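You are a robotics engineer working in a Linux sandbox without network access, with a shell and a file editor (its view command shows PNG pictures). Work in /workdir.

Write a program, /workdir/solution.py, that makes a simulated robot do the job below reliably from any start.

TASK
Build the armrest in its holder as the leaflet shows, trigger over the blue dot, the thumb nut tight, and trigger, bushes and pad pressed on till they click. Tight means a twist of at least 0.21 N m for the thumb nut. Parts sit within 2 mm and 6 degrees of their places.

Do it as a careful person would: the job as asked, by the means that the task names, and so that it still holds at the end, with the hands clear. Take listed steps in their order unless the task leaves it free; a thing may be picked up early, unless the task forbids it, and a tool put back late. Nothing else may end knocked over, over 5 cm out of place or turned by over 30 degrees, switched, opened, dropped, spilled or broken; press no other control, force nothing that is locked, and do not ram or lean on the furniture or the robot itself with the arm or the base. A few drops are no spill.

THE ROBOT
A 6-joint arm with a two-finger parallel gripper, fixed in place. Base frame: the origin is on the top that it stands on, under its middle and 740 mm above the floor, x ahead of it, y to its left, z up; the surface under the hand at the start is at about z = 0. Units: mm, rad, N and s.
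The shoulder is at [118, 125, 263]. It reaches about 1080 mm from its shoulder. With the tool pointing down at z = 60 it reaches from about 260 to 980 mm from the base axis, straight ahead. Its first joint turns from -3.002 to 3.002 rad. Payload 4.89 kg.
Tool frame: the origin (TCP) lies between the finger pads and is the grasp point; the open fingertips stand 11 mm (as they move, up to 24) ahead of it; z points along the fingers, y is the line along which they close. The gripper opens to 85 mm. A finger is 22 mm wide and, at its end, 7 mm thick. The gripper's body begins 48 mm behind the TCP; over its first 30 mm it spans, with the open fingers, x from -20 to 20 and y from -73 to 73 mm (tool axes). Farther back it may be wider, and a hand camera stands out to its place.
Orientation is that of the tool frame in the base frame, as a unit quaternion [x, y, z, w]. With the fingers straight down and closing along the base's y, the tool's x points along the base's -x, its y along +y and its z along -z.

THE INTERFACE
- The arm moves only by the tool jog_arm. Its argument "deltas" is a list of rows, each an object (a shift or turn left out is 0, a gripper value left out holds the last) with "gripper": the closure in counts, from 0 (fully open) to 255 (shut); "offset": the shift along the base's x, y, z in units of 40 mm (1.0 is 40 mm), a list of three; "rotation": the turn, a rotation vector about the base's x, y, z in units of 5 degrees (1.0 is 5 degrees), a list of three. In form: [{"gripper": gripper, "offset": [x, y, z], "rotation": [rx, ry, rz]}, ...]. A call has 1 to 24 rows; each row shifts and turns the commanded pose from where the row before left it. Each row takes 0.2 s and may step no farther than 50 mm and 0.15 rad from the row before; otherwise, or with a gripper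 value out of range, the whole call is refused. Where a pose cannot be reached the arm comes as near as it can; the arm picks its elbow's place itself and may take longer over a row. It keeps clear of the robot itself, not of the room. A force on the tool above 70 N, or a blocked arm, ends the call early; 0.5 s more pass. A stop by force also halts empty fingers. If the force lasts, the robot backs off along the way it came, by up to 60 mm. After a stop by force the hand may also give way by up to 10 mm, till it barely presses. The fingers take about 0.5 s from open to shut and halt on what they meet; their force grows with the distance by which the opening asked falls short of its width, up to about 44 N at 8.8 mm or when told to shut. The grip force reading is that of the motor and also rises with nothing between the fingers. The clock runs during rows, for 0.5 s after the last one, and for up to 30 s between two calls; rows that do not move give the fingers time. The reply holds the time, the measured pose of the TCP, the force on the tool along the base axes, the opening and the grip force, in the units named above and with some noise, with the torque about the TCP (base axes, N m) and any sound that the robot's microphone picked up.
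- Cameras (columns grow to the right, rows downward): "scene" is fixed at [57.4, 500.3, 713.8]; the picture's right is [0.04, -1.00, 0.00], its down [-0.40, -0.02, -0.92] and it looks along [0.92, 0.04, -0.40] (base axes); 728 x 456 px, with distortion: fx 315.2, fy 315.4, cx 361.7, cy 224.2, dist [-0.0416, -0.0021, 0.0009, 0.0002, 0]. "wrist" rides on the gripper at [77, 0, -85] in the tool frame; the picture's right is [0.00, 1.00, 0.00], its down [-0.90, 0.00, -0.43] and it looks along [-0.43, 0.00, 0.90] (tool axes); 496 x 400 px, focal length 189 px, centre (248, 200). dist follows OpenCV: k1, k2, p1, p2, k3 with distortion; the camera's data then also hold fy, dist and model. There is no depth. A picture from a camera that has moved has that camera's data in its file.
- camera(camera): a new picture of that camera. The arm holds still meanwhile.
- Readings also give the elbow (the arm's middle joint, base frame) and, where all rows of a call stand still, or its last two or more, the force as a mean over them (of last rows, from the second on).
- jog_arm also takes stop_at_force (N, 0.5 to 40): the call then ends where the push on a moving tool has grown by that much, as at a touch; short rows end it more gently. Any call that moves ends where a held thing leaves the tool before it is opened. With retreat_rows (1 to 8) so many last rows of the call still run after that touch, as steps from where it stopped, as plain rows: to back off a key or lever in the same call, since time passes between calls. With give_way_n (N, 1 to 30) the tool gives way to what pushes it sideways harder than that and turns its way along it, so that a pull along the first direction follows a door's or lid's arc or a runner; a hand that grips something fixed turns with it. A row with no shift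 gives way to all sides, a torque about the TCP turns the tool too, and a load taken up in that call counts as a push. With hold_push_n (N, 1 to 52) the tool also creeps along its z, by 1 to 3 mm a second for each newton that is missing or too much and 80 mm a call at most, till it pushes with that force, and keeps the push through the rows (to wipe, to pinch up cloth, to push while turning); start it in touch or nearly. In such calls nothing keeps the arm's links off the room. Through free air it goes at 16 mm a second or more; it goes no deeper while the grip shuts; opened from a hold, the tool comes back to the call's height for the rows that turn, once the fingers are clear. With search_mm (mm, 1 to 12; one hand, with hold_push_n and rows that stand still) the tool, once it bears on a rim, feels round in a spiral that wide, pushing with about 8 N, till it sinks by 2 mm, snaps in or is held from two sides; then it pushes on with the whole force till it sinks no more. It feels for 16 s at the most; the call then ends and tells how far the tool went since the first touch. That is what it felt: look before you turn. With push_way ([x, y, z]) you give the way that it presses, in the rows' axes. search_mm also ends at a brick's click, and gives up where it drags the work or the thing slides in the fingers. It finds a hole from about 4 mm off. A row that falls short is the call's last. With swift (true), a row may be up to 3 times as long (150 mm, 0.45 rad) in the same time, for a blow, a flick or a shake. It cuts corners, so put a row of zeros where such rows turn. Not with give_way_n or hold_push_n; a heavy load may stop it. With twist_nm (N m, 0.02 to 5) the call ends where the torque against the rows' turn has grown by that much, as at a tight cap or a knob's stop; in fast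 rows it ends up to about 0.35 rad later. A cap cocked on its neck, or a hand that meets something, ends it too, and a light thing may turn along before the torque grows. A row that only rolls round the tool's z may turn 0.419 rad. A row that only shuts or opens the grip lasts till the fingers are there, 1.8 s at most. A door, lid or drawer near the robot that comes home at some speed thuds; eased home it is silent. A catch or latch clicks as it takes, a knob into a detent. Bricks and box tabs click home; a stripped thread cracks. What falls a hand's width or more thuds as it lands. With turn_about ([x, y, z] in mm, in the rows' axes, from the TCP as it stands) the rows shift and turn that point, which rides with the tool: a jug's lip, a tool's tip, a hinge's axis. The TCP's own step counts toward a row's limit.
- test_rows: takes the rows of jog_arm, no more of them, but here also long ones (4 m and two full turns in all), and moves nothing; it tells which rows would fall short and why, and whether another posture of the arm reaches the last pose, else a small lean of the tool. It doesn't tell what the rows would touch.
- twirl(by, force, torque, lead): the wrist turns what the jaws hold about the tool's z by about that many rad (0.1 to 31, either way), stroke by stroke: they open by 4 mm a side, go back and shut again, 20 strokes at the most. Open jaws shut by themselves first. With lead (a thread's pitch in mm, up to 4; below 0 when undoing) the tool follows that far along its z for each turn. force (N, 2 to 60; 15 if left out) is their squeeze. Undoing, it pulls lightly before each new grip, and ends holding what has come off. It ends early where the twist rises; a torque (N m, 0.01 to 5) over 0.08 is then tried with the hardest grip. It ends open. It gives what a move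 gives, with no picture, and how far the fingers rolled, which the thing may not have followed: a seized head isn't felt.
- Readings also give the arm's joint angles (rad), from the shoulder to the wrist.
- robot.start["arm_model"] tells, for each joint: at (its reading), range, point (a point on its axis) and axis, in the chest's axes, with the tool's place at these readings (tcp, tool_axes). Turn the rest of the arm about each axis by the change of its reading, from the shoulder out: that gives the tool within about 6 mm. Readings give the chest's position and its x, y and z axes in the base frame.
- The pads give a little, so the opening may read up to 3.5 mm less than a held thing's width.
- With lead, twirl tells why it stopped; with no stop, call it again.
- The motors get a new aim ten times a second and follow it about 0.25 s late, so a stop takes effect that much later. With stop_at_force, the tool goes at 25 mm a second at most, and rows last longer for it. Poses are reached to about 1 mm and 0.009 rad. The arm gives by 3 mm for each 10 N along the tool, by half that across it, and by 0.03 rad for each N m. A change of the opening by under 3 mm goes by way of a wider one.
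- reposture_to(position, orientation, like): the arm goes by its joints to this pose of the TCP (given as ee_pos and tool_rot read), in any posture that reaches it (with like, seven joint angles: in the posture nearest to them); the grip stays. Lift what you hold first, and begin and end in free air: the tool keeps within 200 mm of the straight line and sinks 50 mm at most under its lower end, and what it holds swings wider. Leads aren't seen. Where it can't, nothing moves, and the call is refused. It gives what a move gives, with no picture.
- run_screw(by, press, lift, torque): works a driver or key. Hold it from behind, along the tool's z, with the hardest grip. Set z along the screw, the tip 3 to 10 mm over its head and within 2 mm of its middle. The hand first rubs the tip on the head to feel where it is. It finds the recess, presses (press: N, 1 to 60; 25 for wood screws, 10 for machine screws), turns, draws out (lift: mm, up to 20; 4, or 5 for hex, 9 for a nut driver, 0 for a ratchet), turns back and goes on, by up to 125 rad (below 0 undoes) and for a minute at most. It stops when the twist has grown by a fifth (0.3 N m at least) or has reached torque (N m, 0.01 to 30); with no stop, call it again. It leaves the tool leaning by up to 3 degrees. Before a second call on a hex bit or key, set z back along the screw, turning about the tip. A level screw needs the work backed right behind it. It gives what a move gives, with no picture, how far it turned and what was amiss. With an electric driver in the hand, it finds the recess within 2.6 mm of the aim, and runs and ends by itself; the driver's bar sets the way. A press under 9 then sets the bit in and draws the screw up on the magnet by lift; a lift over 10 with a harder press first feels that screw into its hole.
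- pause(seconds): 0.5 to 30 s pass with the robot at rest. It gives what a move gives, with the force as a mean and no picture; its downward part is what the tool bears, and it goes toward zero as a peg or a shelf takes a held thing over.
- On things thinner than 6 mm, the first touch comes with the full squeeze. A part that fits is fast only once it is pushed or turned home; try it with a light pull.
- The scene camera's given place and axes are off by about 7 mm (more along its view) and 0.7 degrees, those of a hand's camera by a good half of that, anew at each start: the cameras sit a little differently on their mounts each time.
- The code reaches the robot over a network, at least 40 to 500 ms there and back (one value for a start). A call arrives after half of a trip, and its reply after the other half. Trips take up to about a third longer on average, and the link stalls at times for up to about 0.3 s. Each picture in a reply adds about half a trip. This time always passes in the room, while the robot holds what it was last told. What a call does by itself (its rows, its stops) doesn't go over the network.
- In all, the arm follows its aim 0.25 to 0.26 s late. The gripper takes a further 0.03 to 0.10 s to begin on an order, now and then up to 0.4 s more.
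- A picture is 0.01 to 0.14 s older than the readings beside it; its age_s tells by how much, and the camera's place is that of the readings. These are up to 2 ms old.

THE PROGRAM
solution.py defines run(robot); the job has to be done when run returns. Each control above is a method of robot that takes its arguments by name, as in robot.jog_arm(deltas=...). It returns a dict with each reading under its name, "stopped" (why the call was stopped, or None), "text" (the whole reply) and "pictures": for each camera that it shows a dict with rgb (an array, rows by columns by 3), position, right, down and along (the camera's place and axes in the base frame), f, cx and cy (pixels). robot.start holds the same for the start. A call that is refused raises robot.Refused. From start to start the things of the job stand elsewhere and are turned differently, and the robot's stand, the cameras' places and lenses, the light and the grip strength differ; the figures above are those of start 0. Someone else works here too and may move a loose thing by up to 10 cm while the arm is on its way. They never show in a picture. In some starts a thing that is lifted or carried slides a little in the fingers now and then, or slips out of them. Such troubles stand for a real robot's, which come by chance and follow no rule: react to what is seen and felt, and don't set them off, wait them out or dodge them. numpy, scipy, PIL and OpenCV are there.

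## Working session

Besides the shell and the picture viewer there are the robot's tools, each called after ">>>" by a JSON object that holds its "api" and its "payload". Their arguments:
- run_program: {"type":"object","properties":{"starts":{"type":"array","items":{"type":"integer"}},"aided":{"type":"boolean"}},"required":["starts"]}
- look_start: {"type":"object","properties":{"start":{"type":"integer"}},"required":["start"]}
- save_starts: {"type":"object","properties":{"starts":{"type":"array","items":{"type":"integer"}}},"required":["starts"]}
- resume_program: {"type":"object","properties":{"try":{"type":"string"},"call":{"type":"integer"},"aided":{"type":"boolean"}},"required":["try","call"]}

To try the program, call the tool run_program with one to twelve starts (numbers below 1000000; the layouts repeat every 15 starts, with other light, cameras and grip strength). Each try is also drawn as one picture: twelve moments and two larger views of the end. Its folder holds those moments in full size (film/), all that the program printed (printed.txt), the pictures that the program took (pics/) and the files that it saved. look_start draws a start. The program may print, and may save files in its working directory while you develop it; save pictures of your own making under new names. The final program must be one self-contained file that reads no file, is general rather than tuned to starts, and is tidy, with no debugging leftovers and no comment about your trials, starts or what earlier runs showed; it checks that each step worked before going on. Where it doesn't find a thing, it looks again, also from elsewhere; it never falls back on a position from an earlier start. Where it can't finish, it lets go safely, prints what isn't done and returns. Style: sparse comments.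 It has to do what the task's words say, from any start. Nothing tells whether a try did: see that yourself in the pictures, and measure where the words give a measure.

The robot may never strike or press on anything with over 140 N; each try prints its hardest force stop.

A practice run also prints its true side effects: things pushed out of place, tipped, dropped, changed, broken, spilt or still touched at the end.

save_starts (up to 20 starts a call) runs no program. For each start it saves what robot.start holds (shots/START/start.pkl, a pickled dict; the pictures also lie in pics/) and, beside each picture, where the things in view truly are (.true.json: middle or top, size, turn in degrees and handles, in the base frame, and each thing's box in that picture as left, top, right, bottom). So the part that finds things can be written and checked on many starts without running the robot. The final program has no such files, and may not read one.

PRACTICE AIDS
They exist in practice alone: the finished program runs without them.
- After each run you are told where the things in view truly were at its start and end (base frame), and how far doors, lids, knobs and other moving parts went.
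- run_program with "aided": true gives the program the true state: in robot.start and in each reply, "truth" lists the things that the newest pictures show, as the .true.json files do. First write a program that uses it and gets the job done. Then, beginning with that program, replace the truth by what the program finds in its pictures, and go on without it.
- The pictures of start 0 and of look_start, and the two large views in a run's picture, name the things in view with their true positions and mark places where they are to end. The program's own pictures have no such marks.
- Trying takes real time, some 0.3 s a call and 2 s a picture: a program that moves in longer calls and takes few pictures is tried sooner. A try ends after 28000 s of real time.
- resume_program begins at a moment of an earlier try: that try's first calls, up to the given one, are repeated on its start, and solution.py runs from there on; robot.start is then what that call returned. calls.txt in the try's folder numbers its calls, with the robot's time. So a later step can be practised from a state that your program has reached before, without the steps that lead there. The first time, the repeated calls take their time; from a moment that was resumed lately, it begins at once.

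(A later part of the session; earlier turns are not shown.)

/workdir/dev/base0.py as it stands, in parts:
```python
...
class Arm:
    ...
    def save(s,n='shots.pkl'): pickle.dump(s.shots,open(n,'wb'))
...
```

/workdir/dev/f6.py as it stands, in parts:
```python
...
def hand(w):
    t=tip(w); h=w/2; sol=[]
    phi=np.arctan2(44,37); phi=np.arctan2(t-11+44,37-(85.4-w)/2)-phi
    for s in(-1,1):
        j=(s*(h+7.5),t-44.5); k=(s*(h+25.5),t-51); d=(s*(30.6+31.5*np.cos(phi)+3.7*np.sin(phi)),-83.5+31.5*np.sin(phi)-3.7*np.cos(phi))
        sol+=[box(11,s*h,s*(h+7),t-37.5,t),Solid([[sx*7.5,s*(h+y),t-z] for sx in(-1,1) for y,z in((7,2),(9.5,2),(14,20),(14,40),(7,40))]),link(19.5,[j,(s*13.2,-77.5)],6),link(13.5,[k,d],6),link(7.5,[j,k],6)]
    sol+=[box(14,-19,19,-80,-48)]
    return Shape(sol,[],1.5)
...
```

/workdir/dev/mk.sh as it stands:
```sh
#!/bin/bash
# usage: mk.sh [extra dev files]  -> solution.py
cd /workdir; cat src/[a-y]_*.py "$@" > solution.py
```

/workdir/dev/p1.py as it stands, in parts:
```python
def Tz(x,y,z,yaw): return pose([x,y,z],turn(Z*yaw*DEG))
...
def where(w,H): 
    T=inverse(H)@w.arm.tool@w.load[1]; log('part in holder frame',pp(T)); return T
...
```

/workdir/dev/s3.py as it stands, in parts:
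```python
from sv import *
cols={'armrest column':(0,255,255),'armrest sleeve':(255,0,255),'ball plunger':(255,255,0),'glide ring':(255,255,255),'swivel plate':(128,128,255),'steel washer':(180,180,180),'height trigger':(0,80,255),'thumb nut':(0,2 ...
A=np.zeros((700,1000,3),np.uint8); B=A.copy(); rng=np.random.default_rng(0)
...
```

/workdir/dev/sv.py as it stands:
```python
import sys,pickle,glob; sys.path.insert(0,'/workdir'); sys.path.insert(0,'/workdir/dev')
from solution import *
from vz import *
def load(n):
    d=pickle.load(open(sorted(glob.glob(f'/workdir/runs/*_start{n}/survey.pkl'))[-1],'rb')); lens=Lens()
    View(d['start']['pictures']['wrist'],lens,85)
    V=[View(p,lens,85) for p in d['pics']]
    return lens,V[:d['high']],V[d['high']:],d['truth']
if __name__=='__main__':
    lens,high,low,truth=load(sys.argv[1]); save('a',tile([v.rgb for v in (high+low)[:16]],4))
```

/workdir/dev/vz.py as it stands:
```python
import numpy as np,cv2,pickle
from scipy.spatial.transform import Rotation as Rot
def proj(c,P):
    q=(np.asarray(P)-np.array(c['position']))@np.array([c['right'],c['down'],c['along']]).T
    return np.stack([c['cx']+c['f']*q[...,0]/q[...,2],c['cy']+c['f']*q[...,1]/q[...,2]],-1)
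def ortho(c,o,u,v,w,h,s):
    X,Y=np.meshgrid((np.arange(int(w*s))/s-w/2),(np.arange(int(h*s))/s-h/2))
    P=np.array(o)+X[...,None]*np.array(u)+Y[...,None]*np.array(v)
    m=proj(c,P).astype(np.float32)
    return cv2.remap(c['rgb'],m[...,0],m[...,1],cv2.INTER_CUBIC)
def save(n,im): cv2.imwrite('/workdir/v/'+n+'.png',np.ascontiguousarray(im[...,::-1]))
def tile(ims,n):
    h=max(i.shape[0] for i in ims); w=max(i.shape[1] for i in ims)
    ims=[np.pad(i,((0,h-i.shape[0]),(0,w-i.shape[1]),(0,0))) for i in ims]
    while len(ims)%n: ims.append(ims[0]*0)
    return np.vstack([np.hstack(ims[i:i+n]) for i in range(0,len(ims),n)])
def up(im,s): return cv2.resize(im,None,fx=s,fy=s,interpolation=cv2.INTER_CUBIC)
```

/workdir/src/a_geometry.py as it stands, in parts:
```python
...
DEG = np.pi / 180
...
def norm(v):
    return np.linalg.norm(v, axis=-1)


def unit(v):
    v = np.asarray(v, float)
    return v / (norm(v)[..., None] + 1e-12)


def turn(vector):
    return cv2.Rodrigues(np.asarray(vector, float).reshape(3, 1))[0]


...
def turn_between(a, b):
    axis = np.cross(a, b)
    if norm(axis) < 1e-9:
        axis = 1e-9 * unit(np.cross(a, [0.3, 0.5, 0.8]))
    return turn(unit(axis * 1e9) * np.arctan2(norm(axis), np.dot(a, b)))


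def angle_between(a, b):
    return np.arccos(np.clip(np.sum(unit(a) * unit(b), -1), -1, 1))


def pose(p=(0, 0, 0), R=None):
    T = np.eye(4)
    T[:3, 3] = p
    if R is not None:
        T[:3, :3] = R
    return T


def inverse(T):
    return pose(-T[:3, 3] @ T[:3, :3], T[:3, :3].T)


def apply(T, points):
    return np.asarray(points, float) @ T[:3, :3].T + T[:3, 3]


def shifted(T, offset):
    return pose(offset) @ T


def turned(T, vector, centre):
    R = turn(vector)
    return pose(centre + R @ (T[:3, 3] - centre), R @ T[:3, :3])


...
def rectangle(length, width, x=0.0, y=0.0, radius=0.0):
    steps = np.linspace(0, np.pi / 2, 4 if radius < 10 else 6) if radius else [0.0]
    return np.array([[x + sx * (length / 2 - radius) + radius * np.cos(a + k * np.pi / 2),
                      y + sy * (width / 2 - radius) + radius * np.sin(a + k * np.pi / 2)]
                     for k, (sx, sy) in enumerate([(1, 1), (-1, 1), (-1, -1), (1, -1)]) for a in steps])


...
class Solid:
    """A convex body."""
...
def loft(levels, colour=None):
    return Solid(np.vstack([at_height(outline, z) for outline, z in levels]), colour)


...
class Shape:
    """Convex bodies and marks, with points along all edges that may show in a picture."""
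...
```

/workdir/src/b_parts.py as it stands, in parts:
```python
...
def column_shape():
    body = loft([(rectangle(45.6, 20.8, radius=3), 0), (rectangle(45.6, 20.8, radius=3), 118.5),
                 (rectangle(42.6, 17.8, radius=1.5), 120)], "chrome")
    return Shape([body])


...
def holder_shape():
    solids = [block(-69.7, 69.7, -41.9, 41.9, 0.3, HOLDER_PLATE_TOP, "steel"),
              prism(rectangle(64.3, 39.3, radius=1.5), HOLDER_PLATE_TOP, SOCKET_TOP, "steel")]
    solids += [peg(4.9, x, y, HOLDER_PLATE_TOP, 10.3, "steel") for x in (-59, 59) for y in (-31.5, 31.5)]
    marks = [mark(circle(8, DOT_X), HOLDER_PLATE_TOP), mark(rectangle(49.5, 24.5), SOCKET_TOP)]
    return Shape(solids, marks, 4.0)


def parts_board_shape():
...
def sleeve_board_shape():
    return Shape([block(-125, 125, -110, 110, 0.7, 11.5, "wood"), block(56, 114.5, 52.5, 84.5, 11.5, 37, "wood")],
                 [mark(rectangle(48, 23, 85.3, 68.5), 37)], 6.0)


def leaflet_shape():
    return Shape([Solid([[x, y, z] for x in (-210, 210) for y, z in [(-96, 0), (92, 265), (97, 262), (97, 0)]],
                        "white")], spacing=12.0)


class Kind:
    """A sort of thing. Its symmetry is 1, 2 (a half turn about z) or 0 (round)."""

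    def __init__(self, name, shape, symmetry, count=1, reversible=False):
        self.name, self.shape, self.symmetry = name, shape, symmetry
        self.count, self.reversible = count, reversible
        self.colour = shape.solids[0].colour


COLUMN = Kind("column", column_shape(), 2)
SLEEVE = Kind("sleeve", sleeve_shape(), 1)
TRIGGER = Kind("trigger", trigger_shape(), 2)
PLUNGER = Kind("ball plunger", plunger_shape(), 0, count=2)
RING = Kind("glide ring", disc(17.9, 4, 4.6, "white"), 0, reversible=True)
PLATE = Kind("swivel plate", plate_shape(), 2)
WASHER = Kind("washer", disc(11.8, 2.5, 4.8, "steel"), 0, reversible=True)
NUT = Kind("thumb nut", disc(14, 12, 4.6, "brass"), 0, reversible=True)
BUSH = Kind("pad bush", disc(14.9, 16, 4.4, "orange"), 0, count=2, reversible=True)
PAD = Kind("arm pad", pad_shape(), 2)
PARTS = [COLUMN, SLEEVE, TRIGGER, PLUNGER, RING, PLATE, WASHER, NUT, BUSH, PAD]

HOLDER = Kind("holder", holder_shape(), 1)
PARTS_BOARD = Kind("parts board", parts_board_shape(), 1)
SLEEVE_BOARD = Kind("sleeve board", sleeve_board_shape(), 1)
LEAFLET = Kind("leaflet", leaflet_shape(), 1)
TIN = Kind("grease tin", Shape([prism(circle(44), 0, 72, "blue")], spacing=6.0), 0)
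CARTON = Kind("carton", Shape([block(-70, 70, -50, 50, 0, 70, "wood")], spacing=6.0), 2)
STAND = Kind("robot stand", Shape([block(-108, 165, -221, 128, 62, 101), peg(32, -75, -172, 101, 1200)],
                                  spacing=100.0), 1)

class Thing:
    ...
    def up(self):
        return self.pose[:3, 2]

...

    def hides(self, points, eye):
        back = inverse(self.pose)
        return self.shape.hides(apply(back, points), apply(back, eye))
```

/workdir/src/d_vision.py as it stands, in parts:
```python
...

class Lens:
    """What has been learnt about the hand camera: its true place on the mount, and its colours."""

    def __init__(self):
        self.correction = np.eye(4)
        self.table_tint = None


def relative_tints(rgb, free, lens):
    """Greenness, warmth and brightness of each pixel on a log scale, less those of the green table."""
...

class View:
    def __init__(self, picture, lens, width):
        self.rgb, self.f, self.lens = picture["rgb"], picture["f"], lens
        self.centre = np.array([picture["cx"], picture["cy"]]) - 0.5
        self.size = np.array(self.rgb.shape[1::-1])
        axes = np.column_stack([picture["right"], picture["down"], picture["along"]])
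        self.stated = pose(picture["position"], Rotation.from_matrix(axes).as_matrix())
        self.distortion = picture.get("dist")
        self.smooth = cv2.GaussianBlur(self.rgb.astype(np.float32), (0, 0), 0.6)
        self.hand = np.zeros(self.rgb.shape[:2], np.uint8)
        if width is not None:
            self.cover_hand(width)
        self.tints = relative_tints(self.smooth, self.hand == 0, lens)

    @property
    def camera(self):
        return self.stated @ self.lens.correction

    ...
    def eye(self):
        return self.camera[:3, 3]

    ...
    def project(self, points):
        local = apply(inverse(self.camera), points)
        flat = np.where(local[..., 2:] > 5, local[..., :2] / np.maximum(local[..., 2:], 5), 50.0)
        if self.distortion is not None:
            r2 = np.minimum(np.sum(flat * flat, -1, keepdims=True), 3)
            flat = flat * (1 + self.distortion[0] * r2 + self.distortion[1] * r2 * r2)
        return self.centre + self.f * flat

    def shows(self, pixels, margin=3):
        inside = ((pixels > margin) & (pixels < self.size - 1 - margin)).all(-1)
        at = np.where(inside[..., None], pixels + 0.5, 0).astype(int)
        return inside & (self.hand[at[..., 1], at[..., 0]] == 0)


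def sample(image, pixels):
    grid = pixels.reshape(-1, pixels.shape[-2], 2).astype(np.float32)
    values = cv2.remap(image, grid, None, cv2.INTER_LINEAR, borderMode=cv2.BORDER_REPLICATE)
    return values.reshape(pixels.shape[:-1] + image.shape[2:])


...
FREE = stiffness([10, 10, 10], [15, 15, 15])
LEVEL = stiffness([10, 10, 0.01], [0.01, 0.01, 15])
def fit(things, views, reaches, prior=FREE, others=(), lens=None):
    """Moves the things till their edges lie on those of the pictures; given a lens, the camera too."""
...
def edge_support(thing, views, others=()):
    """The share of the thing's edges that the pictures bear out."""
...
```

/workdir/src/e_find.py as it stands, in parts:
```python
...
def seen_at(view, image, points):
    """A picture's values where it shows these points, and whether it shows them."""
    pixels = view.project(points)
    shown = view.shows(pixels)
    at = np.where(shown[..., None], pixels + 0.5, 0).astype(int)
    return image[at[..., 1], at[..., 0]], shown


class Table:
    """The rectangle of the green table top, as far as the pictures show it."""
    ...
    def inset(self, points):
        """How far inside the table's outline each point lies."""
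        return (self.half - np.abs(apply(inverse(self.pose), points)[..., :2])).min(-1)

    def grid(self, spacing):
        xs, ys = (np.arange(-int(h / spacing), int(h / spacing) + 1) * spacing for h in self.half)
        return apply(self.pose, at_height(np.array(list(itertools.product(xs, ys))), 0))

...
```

View /workdir/v/a.png

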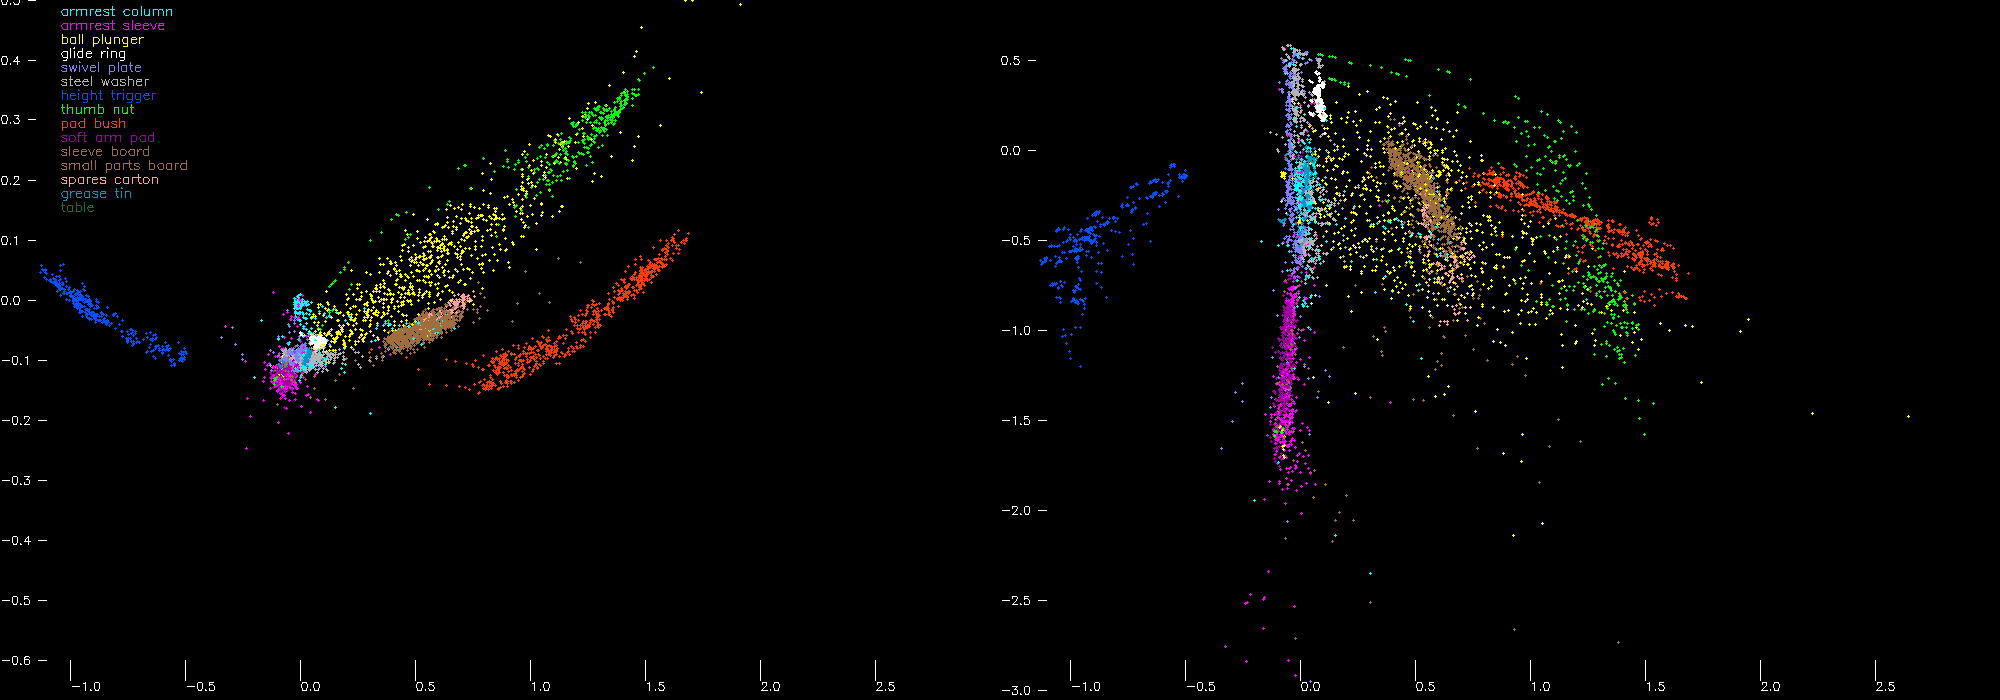

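```bash
cd /workdir; cat > dev/s4.py <<'E'
from sv import *
PAL=np.array([(0,110,50),(150,100,50),(255,255,0),(255,60,0),(0,80,255),(0,0,0),(150,150,170),(255,255,255),(255,0,255)],np.uint8)
def classes(t):
    g,w,b=np.moveaxis(t,-1,0); y=g-0.2*w
    return np.select([w<-0.3,(w>0.15)&(g>0.02)&(y>-0.085),(w>0.55)&(y<-0.215),w>0.24,b<-0.8,g>-0.04,(b>0.1)&(w>0.04)],[4,2,3,1,5,0,7],6)
ims=[]
for n in map(int,sys.argv[2:]):
    lens,high,low,truth=load(n); c=np.array([t for t in truth if t['name']==sys.argv[1]][0]['centre'])
    vs=sorted([v for v in low+high if v.shows(v.project(c),25)],key=lambda v:norm(v.eye-c))[:4]
    for v in vs+vs[:1]*(4-len(vs)):
        p=v.project(c); r=95*v.f/norm(v.eye-c); sc=120/r; M=np.array([[sc,0,120-sc*p[0]],[0,sc,120-sc*p[1]]])
        ims+=[cv2.warpAffine(v.rgb,M,(240,240),flags=cv2.INTER_CUBIC),cv2.warpAffine(PAL[classes(v.tints)],M,(240,240),flags=cv2.INTER_NEAREST)]
save('a',tile(ims,8))
E
python3 dev/s4.py "armrest column" 15 18 19 20 24 27
```

```text
(no output)
```

View /workdir/v/a.png

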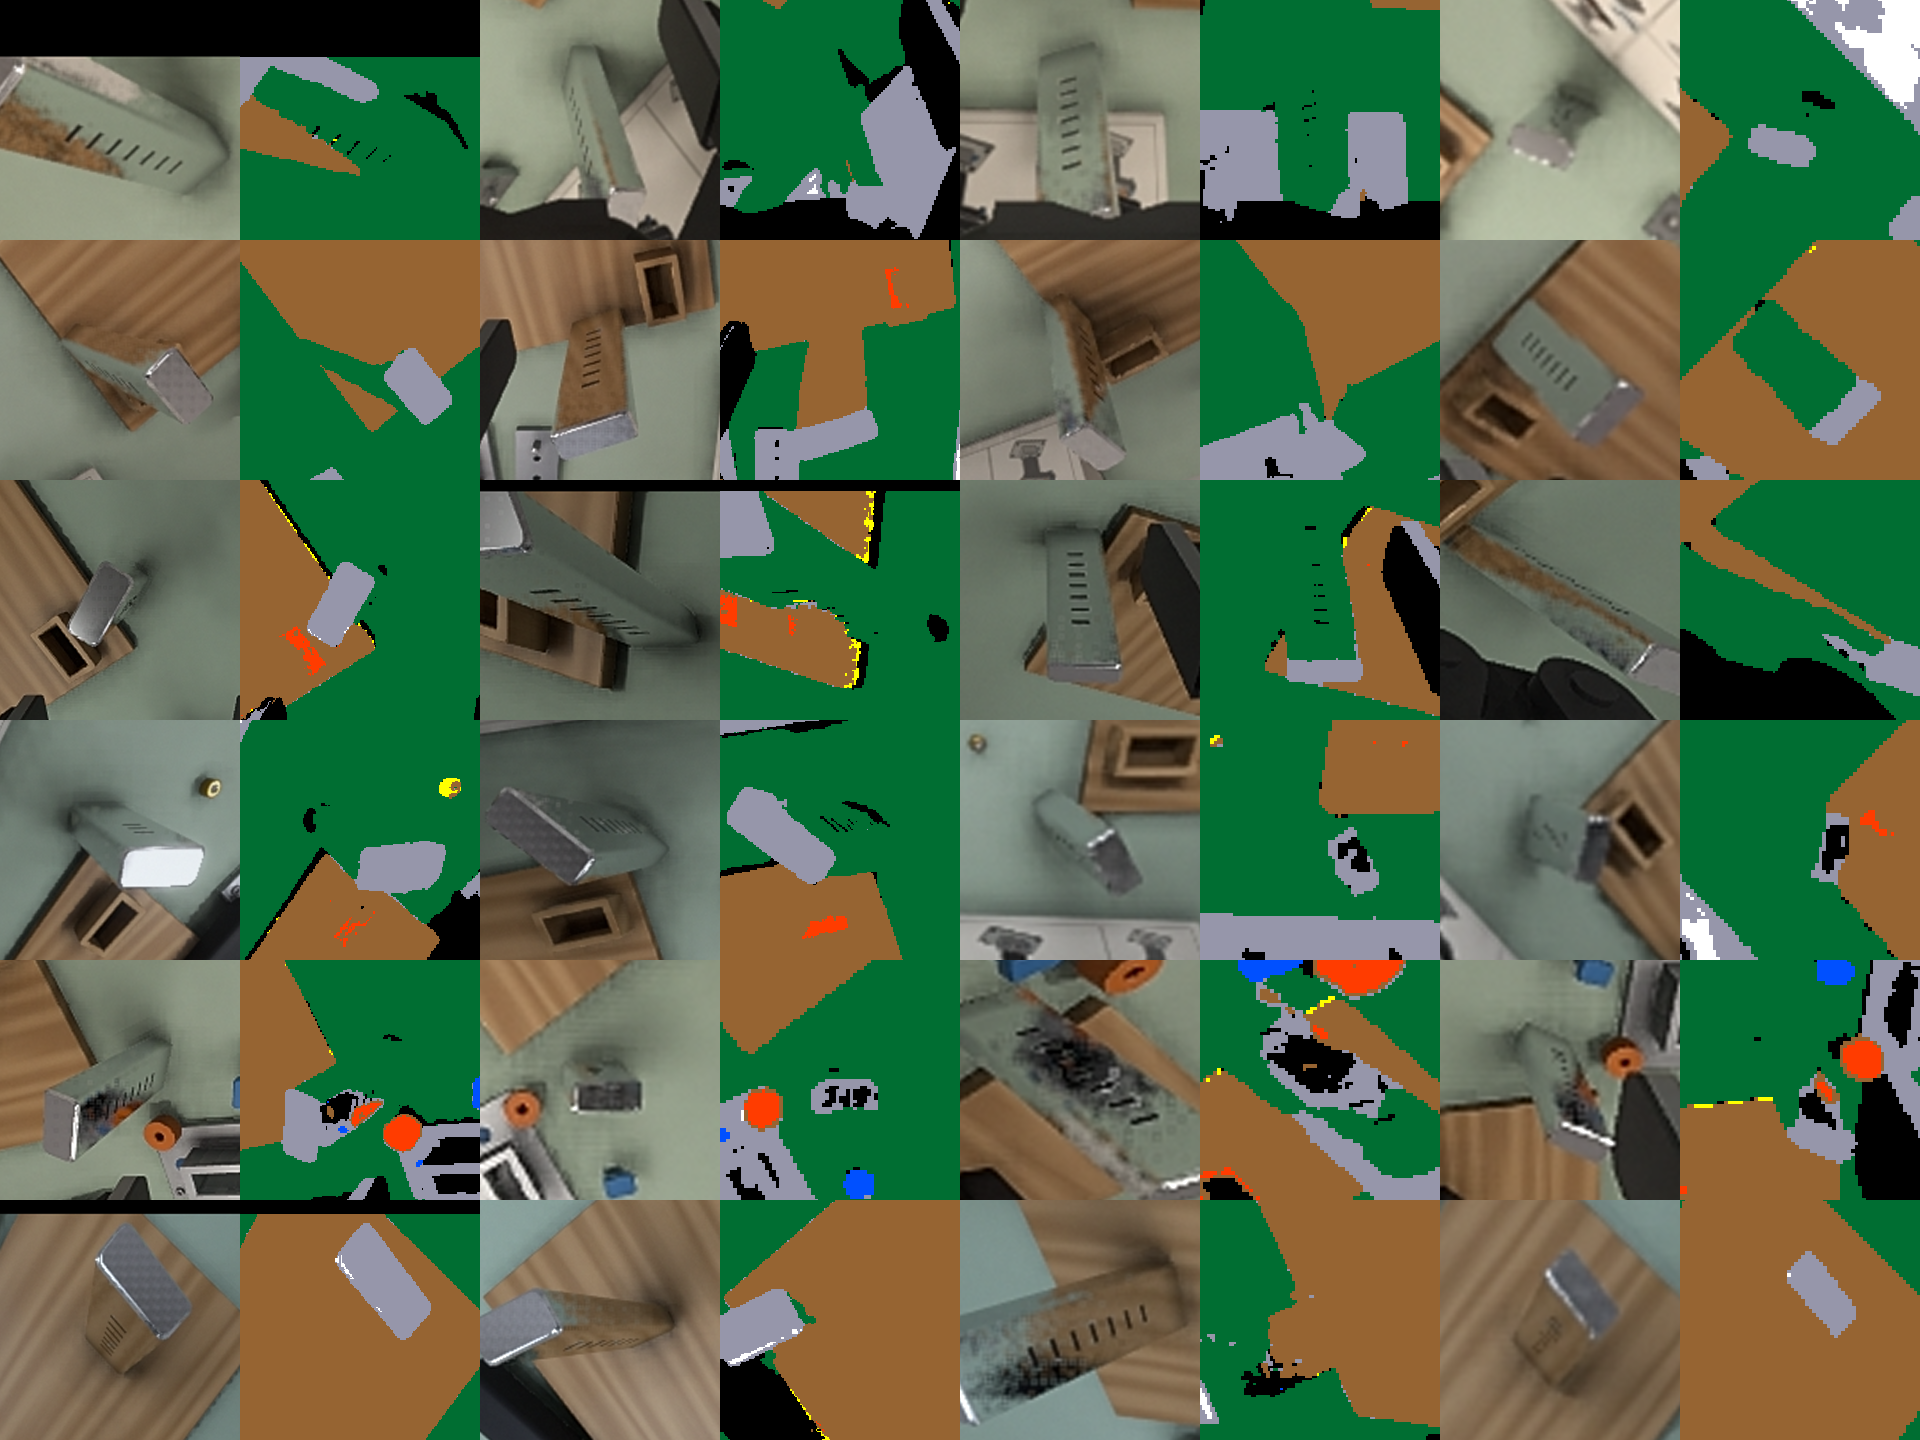

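```bash
cd /workdir; cat > dev/s5.py <<'E'
from sv import *
ims=[]
for n in (15,18,19,27,17,21):
    lens,high,low,truth=load(n); b=[t for t in truth if t['name']=='small parts board'][0]
    board=Thing(PARTS_BOARD,Tz(*b['centre'][:2],0,b['yaw'])); fit([board],low+high,(10,6,4,3,2,2),LEVEL,lens=lens)
    t=[t for t in truth if t['name']=='armrest column'][0]; R=turn(Z*t['yaw']*DEG)
    if t['tilt']>45: R=R@turn(X*90*DEG)
    c=Thing(COLUMN,pose(np.array(t['centre'])-R@[0,0,60],R)); print(t)
    fit([c],low,(3,2,2),LEVEL); cand=[]
    for v in low:
        for s in (1,-1):
            u,z=np.meshgrid(np.arange(-30,30,.25),np.arange(130,-10,-.25)); P=apply(c.pose,np.dstack([u,0*u+10.4*s,z])); px=v.project(P)
            f=unit(v.eye-c.middle)@c.pose[:3,1]*s
            if v.shows(px).mean()>.9 and f>.2: cand.append((f/norm(v.eye-c.middle)**2,sample(v.rgb,px)))
    for _,im in sorted(cand,key=lambda a:-a[0])[:1+(n in(17,21))]:
        im=im.copy()
        for z in range(0,121,10): cv2.line(im,(0,(130-z)*4),(20,(130-z)*4),(255,0,0)); cv2.putText(im,str(z),(0,(130-z)*4-2),0,.35,(255,255,0))
        ims.append(im)
save('a',tile(ims,8))
E
python3 dev/s5.py
```

```text
{'name': 'armrest column', 'centre': [901.0, -75.0, 60.0], 'size': [46.0, 21.0, 120.0], 'yaw': 26.0, 'tilt': 0, 'foot_top_z': [0.0, 120.0]}
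{'name': 'armrest column', 'centre': [770.0, 138.0, 72.0], 'size': [46.0, 21.0, 120.0], 'yaw': 152.0, 'tilt': 0, 'foot_top_z': [12.0, 132.0]}
{'name': 'armrest column', 'centre': [820.0, -634.0, 60.0], 'size': [46.0, 21.0, 120.0], 'yaw': -104.0, 'tilt': 0, 'foot_top_z': [0.0, 120.0]}
{'name': 'armrest column', 'centre': [1097.0, 166.0, 72.0], 'size': [46.0, 21.0, 120.0], 'yaw': 85.0, 'tilt': 0, 'foot_top_z': [12.0, 132.0]}
{'name': 'armrest column', 'centre': [810.0, 75.0, 11.0], 'size': [46.0, 21.0, 120.0], 'yaw': 86.0, 'tilt': 90, 'foot_top_z': [0.0, 21.0]}
{'name': 'armrest column', 'centre': [967.0, 56.0, 11.0], 'size': [46.0, 21.0, 120.0], 'yaw': 17.0, 'tilt': 90, 'foot_top_z': [0.0, 21.0]}
```

View /workdir/v/a.png

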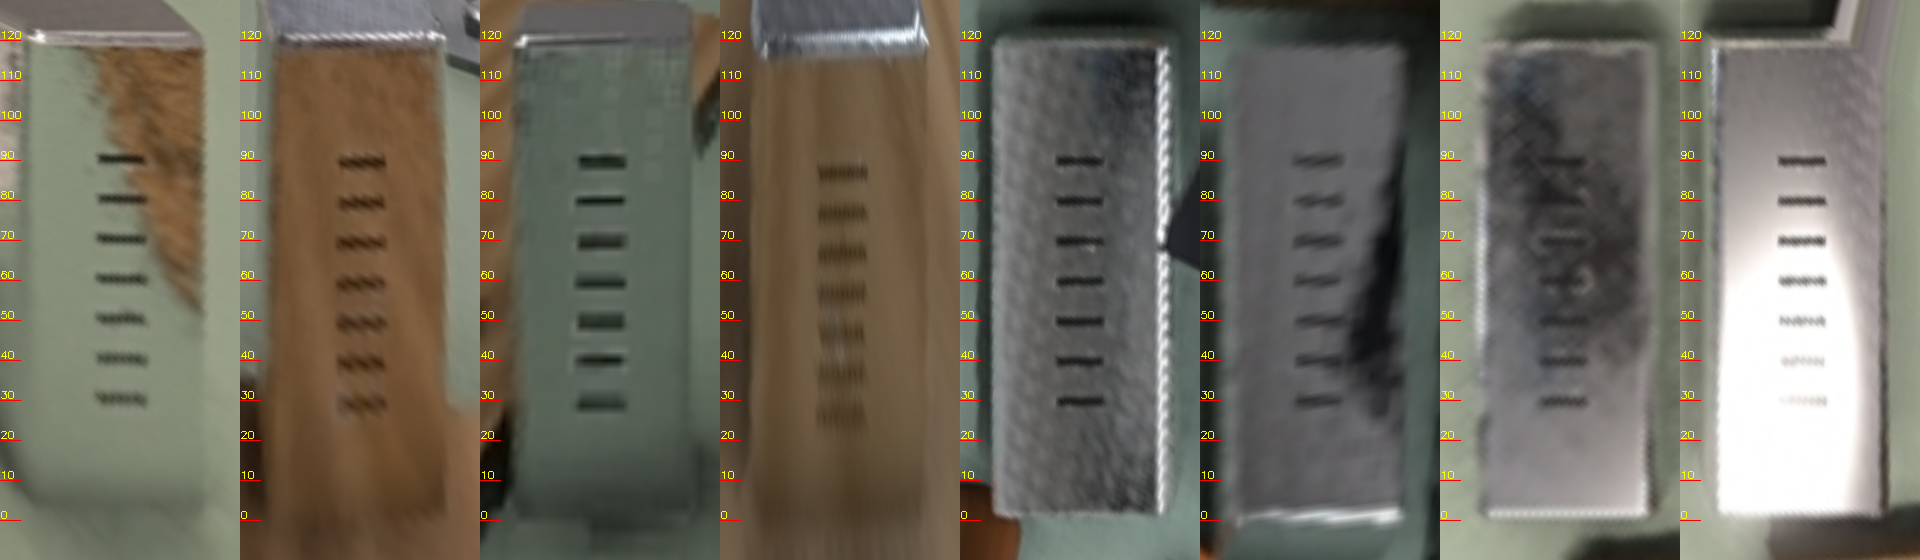

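```bash
cd /workdir; python3 - <<'E'
p='src/b_parts.py'; s=open(p).read()
s=s.replace('''    body = loft([(rectangle(45.6, 20.8, radius=3), 0), (rectangle(45.6, 20.8, radius=3), 118.5),
                 (rectangle(42.6, 17.8, radius=1.5), 120)], "chrome")
    return Shape([body])''','''    body, end = rectangle(45.6, 20.8, radius=3), rectangle(42.6, 17.8, radius=1.5)
    return Shape([loft([(end, 0), (body, 1.5), (body, 118.5), (end, 120)], "steel")])''')
s=s.replace('COLUMN = Kind("column", column_shape(), 2)','COLUMN = Kind("column", column_shape(), 2, reversible=True)')
s=s.replace('''        self.colour = shape.solids[0].colour
''','''        self.colour = shape.solids[0].colour
        self.rests = rest_poses(shape, symmetry, reversible) if loose else [pose(-shape.middle * [1, 1, 0])]
''')
s=s.replace("def __init__(self, name, shape, symmetry, count=1, reversible=False):","def __init__(self, name, shape, symmetry, count=1, reversible=False, loose=True):")
s=s.replace('''class Kind:''','''def rest_poses(shape, symmetry, reversible):
    """The ways in which a shape can lie on the table, the upright one first."""
    volumes = [solid.hull.volume for solid in shape.solids]
    centre = np.average([solid.middle for solid in shape.solids], 0, volumes)
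    hull, found = Solid(shape.corners), {}
    for plane in sorted(hull.planes, key=lambda plane: (plane[2], -abs(plane[:2]).max())):
        down, height = plane[:3], -(centre @ plane[:3] + plane[3])
        R = turn_between(down, -Z)
        foot = (hull.corners[np.abs(hull.corners @ down + plane[3]) < 0.05] - centre) @ R.T
        if -ConvexHull(foot[:, :2]).equations[:, 2].max() > 0.1 * height:
            x, y, z = np.round(down, 1)
            key = {0: (), 1: (x, y), 2: (abs(x), abs(y))}[symmetry] + (abs(z) if reversible else z,)
            found.setdefault(key, pose(height * Z - R @ centre, R))
    return list(found.values())


class Kind:''')
for a in ['holder_shape(), 1','parts_board_shape(), 1','sleeve_board_shape(), 1','leaflet_shape(), 1','spacing=6.0), 0','spacing=6.0), 2','spacing=100.0), 1']:
    s=s.replace(a+')',a+', loose=False)')
s=s.replace('''                        "white")], spacing=12.0)''','''                        "paper")], spacing=12.0)''')
s=s.replace('''    def hides(self, points, eye):
        back''','''    def span(self, places):
        """The thing's lowest and highest z over each place; the wrong way round where it is not there."""
        low, high = np.full(len(places), np.inf), np.full(len(places), -np.inf)
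        for solid in self.shape.solids:
            normals = solid.planes[:, :3] @ self.pose[:3, :3].T
            rise = np.where(np.abs(normals[:, 2]) < 1e-6, 1e-6, normals[:, 2])
            z = (normals @ self.pose[:3, 3] - solid.planes[:, 3] - places[:, :2] @ normals[:, :2].T) / rise
            bottom, top = z[:, rise < 0].max(1), z[:, rise > 0].min(1)
            hit = top > bottom
            low[hit], high[hit] = np.minimum(low, bottom)[hit], np.maximum(high, top)[hit]
        return low, high

    def hides(self, points, eye):
        back''')
open(p,'w').write(s)
p='src/d_vision.py'; s=open(p).read()
s=s.replace('''        self.tints = relative_tints(self.smooth, self.hand == 0, lens)
''','''        self.tints = relative_tints(self.smooth, self.hand == 0, lens)
        self.colours = colours_of(self.tints)
''')
s=s.replace('''class View:
''','''def colours_of(tints):
    """Each pixel's index in COLOURS."""
    green, warm, bright = np.moveaxis(tints, -1, 0)
    yellow = green - 0.2 * warm
    tests = {"blue": (warm < -0.3) & (bright > -1.6), "black": bright < -1.6,
             "brass": (warm > 0.15) & (green > 0.02) & (yellow > -0.085), "orange": (warm > 0.6) & (yellow < -0.225),
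             "wood": warm > 0.24, "dark": (bright < -0.75) & (green < -0.04), "table": green > -0.04,
             "white": (bright > 0.1) & (warm > 0.035), "steel": True}
    return np.select(list(tests.values()), [COLOURS.index(name) for name in tests]).astype(np.uint8)


class View:
''')
s=s.replace('''class Lens:''','''COLOURS = ["table", "wood", "brass", "orange", "blue", "black", "dark", "steel", "white"]


class Lens:''')
open(p,'w').write(s)
E
cat >> src/e_find.py <<'E'


# How far a pixel of each of COLOURS speaks for a thing of some material.
LIKENESS = {
    "wood": [-1, 1, 0, 0.5, 0, 0, 0, -0.2, -0.2],
    "brass": [-1, -0.5, 1, -1, -1, -0.5, -0.5, -0.3, 0],
    "orange": [-1, -0.5, -1, 1, -1, -0.3, -0.5, -1, -1],
    "blue": [-1, -1, -1, -1, 1, -0.3, -0.5, -0.3, -1],
    "black": [-1, -1, -1, -1, -0.5, 1, 1, -0.2, -1],
    "steel": [-1, -0.7, -0.3, -0.3, -0.3, -0.2, 0.3, 1, 0.7],
    "white": [-1, -0.7, -1, -1, -1, -1, -1, 0.2, 1],
    "paper": [-1, -0.5, 0, 0, 0, 0.5, 0.8, 1, 1],
}


def silhouette(view, thing):
    mask = np.zeros(view.hand.shape, np.uint8)
    for solid in thing.shape.solids:
        corners = apply(thing.pose, solid.corners)
        between = (corners[:, None] + np.linspace(0, 1, 9)[:, None, None, None] * (corners - corners[:, None]))
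        points = between.reshape(-1, 3) if solid.radius > 100 else corners
        points = points[(points - view.eye) @ view.camera[:3, 2] > 20]
        if len(points):
            cv2.fillConvexPoly(mask, cv2.convexHull(np.round(view.project(points)).astype(np.int32)), 1)
    return cv2.dilate(mask, np.ones((3, 3), np.uint8)) > 0


def off_table(view, table):
    """The pixels whose rays miss the table."""
    u, v = np.meshgrid(*(np.arange(0, n, 4) + 1.5 - c for n, c in zip(view.size, view.centre)))
    rays = np.dstack([u, v, np.full(u.shape, view.f)]) @ view.camera[:3, :3].T
    ground = view.eye + rays * view.eye[2] / np.maximum(-rays[..., 2:], 1e-3)
    return np.kron(table.inset(ground) < 12, np.ones((4, 4), bool))[:view.size[1], :view.size[0]]


class Evidence:
    """What some pictures say for a thing of one colour, leaving out what the known things explain."""

    def __init__(self, colour, views, table, known):
        self.views, self.maps = views, []
        for view in views:
            values = np.array(LIKENESS[colour], np.float32)[view.colours]
            for thing in known:
                mask = silhouette(view, thing)
                if thing.kind not in (PARTS_BOARD, SLEEVE_BOARD) or colour == "wood":
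                    alike = np.array(LIKENESS[thing.kind.colour or "black"])[view.colours] > 0
                    values[mask & (alike | (thing.kind in (LEAFLET, TIN, CARTON, STAND)))] = 0
            if colour in ("black", "steel", "white", "paper"):
                values[off_table(view, table) & (values > 0)] = 0.6 * (colour == "paper")
            self.maps.append(cv2.GaussianBlur(values, (0, 0), 0.8))

    def at(self, points):
        """A value from -1 to 1 for each point, with near pictures counting most."""
        total, weight = np.zeros(points.shape[:-1]), np.full(points.shape[:-1], 0.4)
        for view, image in zip(self.views, self.maps):
            values, shown = seen_at(view, image, points)
            share = shown * np.minimum(1.5, 350 / norm(points - view.eye))
            total, weight = total + share * values, weight + share
        return total / weight


def probes(kind, T, count=45):
    """Points of a thing that lies so, in its own frame, which must show its colour. Steel mirrors on its sides."""
    thing = Thing(kind, T)
    low, high = thing.corners.min(0), thing.corners.max(0)
    steps = np.clip(np.sqrt(count * (high - low)[:2] / (high - low)[1::-1]).round(), 3, 20).astype(int)
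    places = np.array(list(itertools.product(*[a + (b - a) * (np.arange(n) + 0.5) / n
                                               for a, b, n in zip(low, high, steps)])))
    places = places + 0.7 * (places - (low + high)[:2] / 2) / steps
    bottom, top = thing.span(places)
    hit = top > bottom
    levels = [top[hit]] + ([] if kind.colour in ("steel", "wood", "paper") else [0.85 * bottom[hit] + 0.15 * top[hit]])
    return apply(inverse(T), np.vstack([np.column_stack([places[hit], z]) for z in levels]))


def rough_poses(kind, evidence, table, centre, radius, lifts, rests):
    """Poses from a lattice that suit the colours best: (score, pose, probe points)."""
    found = []
    for rest in rests:
        points = probes(kind, rest)
        extent = np.ptp(apply(rest, kind.shape.corners), axis=0)
        spacing = np.clip(0.25 * extent[:2].min(), 4, 30)
        spots = table.grid(spacing)
        spots = spots[norm(spots[:, :2] - centre[:2]) < radius]
        spots = np.concatenate([spots + Z * lift for lift in lifts])
        lying = apply(rest, points)
        values = evidence.at(spots + Z * np.median(lying[norm(lying[:, :2]) < 0.4 * extent[:2].max(), 2]))
        best = np.argsort(-values)[:250 if extent.max() < 60 else 700]
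        spots = spots[best[values[best] > -0.1]]
        upright = abs(rest[2, 2]) > 0.99
        half = kind.symmetry == 2 and upright or kind.reversible and abs(rest[2, 2]) < 0.01
        yaws = [0] if kind.symmetry == 0 and upright else range(0, 180 if half else 360, 12 if extent.max() > 60 else 30)
        for yaw in yaws if len(spots) else []:
            T = pose(R=turn(Z * yaw * DEG)) @ rest
            scores = evidence.at(spots[:, None] + apply(T, points[::2])).mean(1)
            found += [(scores[k], shifted(T, spots[k]), points) for k in np.argsort(-scores)[:25]]
    return sorted(found, key=lambda entry: -entry[0])


def polish(kind, T, points, evidence, level):
    """Nudges a pose to where the colours fit best."""
    rng, middle = np.random.default_rng(0), points.mean(0)
    reach = np.clip(0.1 * kind.shape.radius, 2, 14)
    mean, sigma = np.zeros(6), np.array([reach, reach, 4, 8 * DEG, 8 * DEG, 7 * DEG]) * ([1, 1, 0, 0, 0, 1] if level else 1)
    lying, centre = (points - middle) @ T[:3, :3].T, apply(T, middle)
    for _ in range(6):
        steps = mean + sigma * rng.standard_normal((90, 6))
        turns = Rotation.from_rotvec(steps[:, 3:]).as_matrix()
        scores = evidence.at(lying @ np.swapaxes(turns, 1, 2) + (centre + steps[:, :3])[:, None]).mean(1)
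        elite = steps[np.argsort(0.05 * norm(steps[:, 3:5]) - scores)[:12]]
        mean, sigma = elite.mean(0), 0.3 * sigma + 0.8 * elite.std(0)
    return shifted(turned(T, mean[3:], centre), mean[:3])


def nearest_views(views, point, count):
    showing = [view for view in views if view.shows(view.project(point), -20)]
    return sorted(showing, key=lambda view: norm(view.eye - point))[:count]


def search(kind, views, table, known, centre=np.zeros(3), radius=np.inf, tries=6):
    """The thing of this kind that the pictures bear out best, and its merit."""
    evidence = Evidence(kind.colour, views, table, known)
    level = kind not in PARTS
    rough = rough_poses(kind, evidence, table, centre, radius, (0,) if level else (0, 12, 24), kind.rests)
    best, tried = (None, 0.0), []
    for score, T, points in rough:
        middle = apply(T, kind.shape.middle)
        if len(tried) >= tries or score < rough[0][0] - 0.45:
            break
        if any(norm(middle - other) < 0.6 * kind.shape.radius and angle_between(T[2, :3], R[2]) < 0.3
               and (kind.symmetry != 1 or angle_between(T[0, :3], R[0]) < 1) for other, R in tried):
            continue
        tried.append((middle, T[:3, :3]))
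        thing = Thing(kind, polish(kind, T, points, evidence, level))
        near = nearest_views(views, thing.middle, 6)
        fit([thing], near, (6, 4, 3, 2) if kind.shape.radius > 50 else (3, 2, 2), LEVEL if level else FREE, known)
        colour = evidence.at(apply(thing.pose, points)).mean()
        thing.scores = colour, edge_support(thing, near, known)
        if sum(thing.scores) > best[1]:
            best = thing, sum(thing.scores)
    return best
E
cat > dev/s6.py <<'E'
from sv import *
import time
NAMES={'armrest column':COLUMN,'armrest sleeve':SLEEVE,'ball plunger':PLUNGER,'glide ring':RING,'swivel plate':PLATE,'steel washer':WASHER,'height trigger':TRIGGER,'thumb nut':NUT,'pad bush':BUSH,'soft arm pad':PAD,'sleeve board':SLEEVE_BOARD,'small parts board':PARTS_BOARD,'spares carton':CARTON,'grease tin':TIN,'leaflet':LEAFLET}
def compare(t,truth):
    c=[x for x in truth if NAMES.get(x['name']) is t.kind]
    if not c: return f"{t.kind.name}@{t.middle.round()}", False
    x=min(c,key=lambda x:norm(t.middle-x['centre'])); d=norm(t.middle-x['centre']); tilt=np.degrees(np.arccos(np.clip(abs(t.up[2]) if t.kind.reversible else t.up[2],-1,1))); tt=min(x['tilt'],180-x['tilt']) if t.kind.reversible else x['tilt']
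    yaw=np.degrees(np.arctan2(t.pose[1,0],t.pose[0,0]))-x['yaw']-(180 if t.kind is SLEEVE else 0); per={0:1e-9,1:360,2:180}[t.kind.symmetry]; yaw=(yaw+per/2)%per-per/2 if tt<45 else 0
    bad=d>(4 if t.kind in PARTS else 8) or abs(tilt-tt)>8 or abs(yaw)>6
    return f"{t.kind.name} d{d:.1f} tilt{tilt:.0f}/{tt:.0f} yaw{yaw:.0f}", bad
if __name__=='__main__':
  for k in PARTS: print(k.name,[T[2,:3].round(2).tolist() for T in k.rests])
  for n in map(int,sys.argv[1:]):
    lens,high,low,truth=load(n); table=Table(high); known=[Thing(STAND,np.eye(4))]; out=[]; T0=time.time()
    for kind in [LEAFLET,PARTS_BOARD,SLEEVE_BOARD,CARTON,TIN,PAD,SLEEVE,HOLDER,PLATE,COLUMN,RING,BUSH,BUSH,NUT,TRIGGER,PLUNGER,PLUNGER,WASHER]:
        t0=time.time(); t,m=search(kind,high if kind is LEAFLET else high+low,table,known)
        if t is None: out.append(f'!!{kind.name} none'); continue
        known.append(t)
        if kind is SLEEVE_BOARD: fit(known[2:],high+low,(6,4,3,2),LEVEL,known,lens)
        s,bad=compare(t,truth); out.append(f"{'!!' if bad else ''}{s} ({t.scores[0]:.2f} {t.scores[1]:.2f} {time.time()-t0:.1f}s)")
    print(n,round(time.time()-T0),'\n  '.join(out))
E
dev/mk.sh dev/harness.py dev/p1.py; python3 dev/s6.py 17
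```

```text
column [[0.0, 0.0, 1.0], [1.0, 0.0, 0.0], [0.0, 1.0, 0.0]]
sleeve [[0.0, 0.0, 1.0], [-0.75, 0.0, 0.66], [0.98, 0.0, 0.22], [0.0, 1.0, 0.07], [0.0, -1.0, 0.07], [0.51, 0.0, -0.86]]
trigger [[0.0, 0.0, 1.0], [0.0, 0.99, 0.11], [1.0, 0.0, 0.09], [-0.0, -0.0, -1.0]]
ball plunger [[0.0, 0.0, 1.0], [0.99, 0.16, 0.0]]
glide ring [[0.0, 0.0, 1.0], [0.99, 0.11, 0.0]]
swivel plate [[0.0, 0.0, 1.0], [0.0, 1.0, 0.0], [0.0, 0.51, -0.86], [-0.0, -0.0, -1.0]]
washer [[0.0, 0.0, 1.0]]
thumb nut [[0.0, 0.0, 1.0], [0.99, 0.11, 0.0]]
pad bush [[0.0, 0.0, 1.0], [0.99, 0.11, 0.0]]
arm pad [[0.0, 0.0, 1.0], [0.0, 1.0, 0.0], [-0.0, -0.0, -1.0]]Traceback (most recent call last):
  File "/workdir/dev/s6.py", line 16, in <module>
    t0=time.time(); t,m=search(kind,high if kind is LEAFLET else high+low,table,known)
                        ~~~~~~^^^^^^^^^^^^^^^^^^^^^^^^^^^^^^^^^^^^^^^^^^^^^^^^^^^^^^^^
  File "/workdir/solution.py", line 983, in search
    near = nearest_views(views, thing.middle, 6)
  File "/workdir/solution.py", line 964, in nearest_views
    showing = [view for view in views if view.shows(view.project(point), -20)]
                                         ~~~~~~~~~~^^^^^^^^^^^^^^^^^^^^^^^^^^
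  File "/workdir/solution.py", line 674, in shows
    return inside & (self.hand[at[..., 1], at[..., 0]] == 0)
                     ~~~~~~~~~^^^^^^^^^^^^^^^^^^^^^^^^
IndexError: index 413 is out of bounds for axis 0 with size 400
```

```bash
cd /workdir; python3 - <<'E'
p='src/e_find.py'; s=open(p).read()
s=s.replace('''def nearest_views(views, point, count):
    showing = [view for view in views if view.shows(view.project(point), -20)]
    return sorted(showing, key=lambda view: norm(view.eye - point))[:count]''','''def best_views(views, thing, count):
    worth = [view.shows(view.project(thing.corners)).mean() / norm(view.eye - thing.middle) for view in views]
    return [views[k] for k in np.argsort(worth)[::-1][:count] if worth[k] > 0]''')
s=s.replace("nearest_views(views, thing.middle, 6)","best_views(views, thing, 6)")
open(p,'w').write(s)
E
sed -i '/for k in PARTS: print/d' dev/s6.py; dev/mk.sh dev/harness.py dev/p1.py; python3 dev/s6.py 17 & python3 dev/s6.py 15 > /tmp/o15; wait; cat /tmp/o15
```

```text
17 73 leaflet d4.3 tilt0/0 yaw0 (0.67 0.38 0.8s)
  parts board d2.4 tilt0/0 yaw0 (0.91 0.44 1.9s)
  sleeve board d1.8 tilt0/0 yaw0 (0.79 0.37 1.7s)
  carton d2.2 tilt0/0 yaw0 (0.42 0.60 1.1s)
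  !!grease tin d476.8 tilt0/0 yaw-0 (0.00 0.19 0.9s)
  !!arm pad d2.9 tilt169/6 yaw-0 (0.77 0.59 5.6s)
  sleeve d1.9 tilt5/5 yaw-0 (0.71 0.75 10.7s)
  holder@[805. 129.  20.] (0.60 0.26 3.2s)
  swivel plate d1.3 tilt1/0 yaw-0 (0.78 0.73 6.2s)
  !!column d553.7 tilt50/90 yaw0 (0.81 0.22 7.0s)
  glide ring d1.7 tilt1/0 yaw0 (0.74 0.88 5.3s)
  pad bush d1.1 tilt2/0 yaw0 (0.76 0.89 4.4s)
  pad bush d1.3 tilt2/0 yaw0 (0.66 0.88 4.0s)
  thumb nut d1.1 tilt3/0 yaw0 (0.64 0.80 6.0s)
  !!trigger d224.3 tilt66/0 yaw27 (0.78 0.22 8.1s)
  !!ball plunger d4.3 tilt80/0 yaw-0 (0.04 0.55 2.3s)
  !!ball plunger d2.8 tilt85/0 yaw-0 (0.01 0.56 2.2s)
  !!washer d183.5 tilt14/0 yaw0 (0.86 0.41 1.3s)
15 67 !!leaflet d36.1 tilt0/0 yaw1 (0.63 0.22 1.1s)
  parts board d6.2 tilt0/0 yaw0 (0.84 0.37 1.9s)
  sleeve board d3.4 tilt0/0 yaw-0 (0.71 0.29 1.7s)
  carton d2.9 tilt0/0 yaw-0 (0.73 0.47 0.6s)
  !!grease tin none
  !!arm pad d4.6 tilt169/10 yaw0 (0.79 0.43 4.5s)
  sleeve d3.5 tilt1/0 yaw-1 (0.65 0.39 8.9s)
  holder@[809. 156.  20.] (0.65 0.50 2.3s)
  !!swivel plate d11.2 tilt133/24 yaw1 (0.68 0.40 4.7s)
  !!column d19.9 tilt17/0 yaw-4 (0.74 0.23 5.1s)
  !!glide ring d6.2 tilt4/0 yaw0 (0.63 0.57 4.6s)
  !!pad bush d5.8 tilt2/0 yaw-0 (0.63 0.67 3.5s)
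  !!pad bush d4.9 tilt2/0 yaw0 (0.62 0.50 4.3s)
  !!thumb nut d5.5 tilt89/90 yaw0 (0.61 0.52 4.3s)
  !!trigger d425.5 tilt90/0 yaw-35 (0.84 0.17 5.0s)
  !!ball plunger d4.7 tilt93/76 yaw0 (0.25 0.53 6.0s)
  !!ball plunger d1.2 tilt83/0 yaw-0 (0.05 0.44 5.6s)
  !!washer d206.1 tilt20/0 yaw0 (0.85 0.38 2.6s)
```

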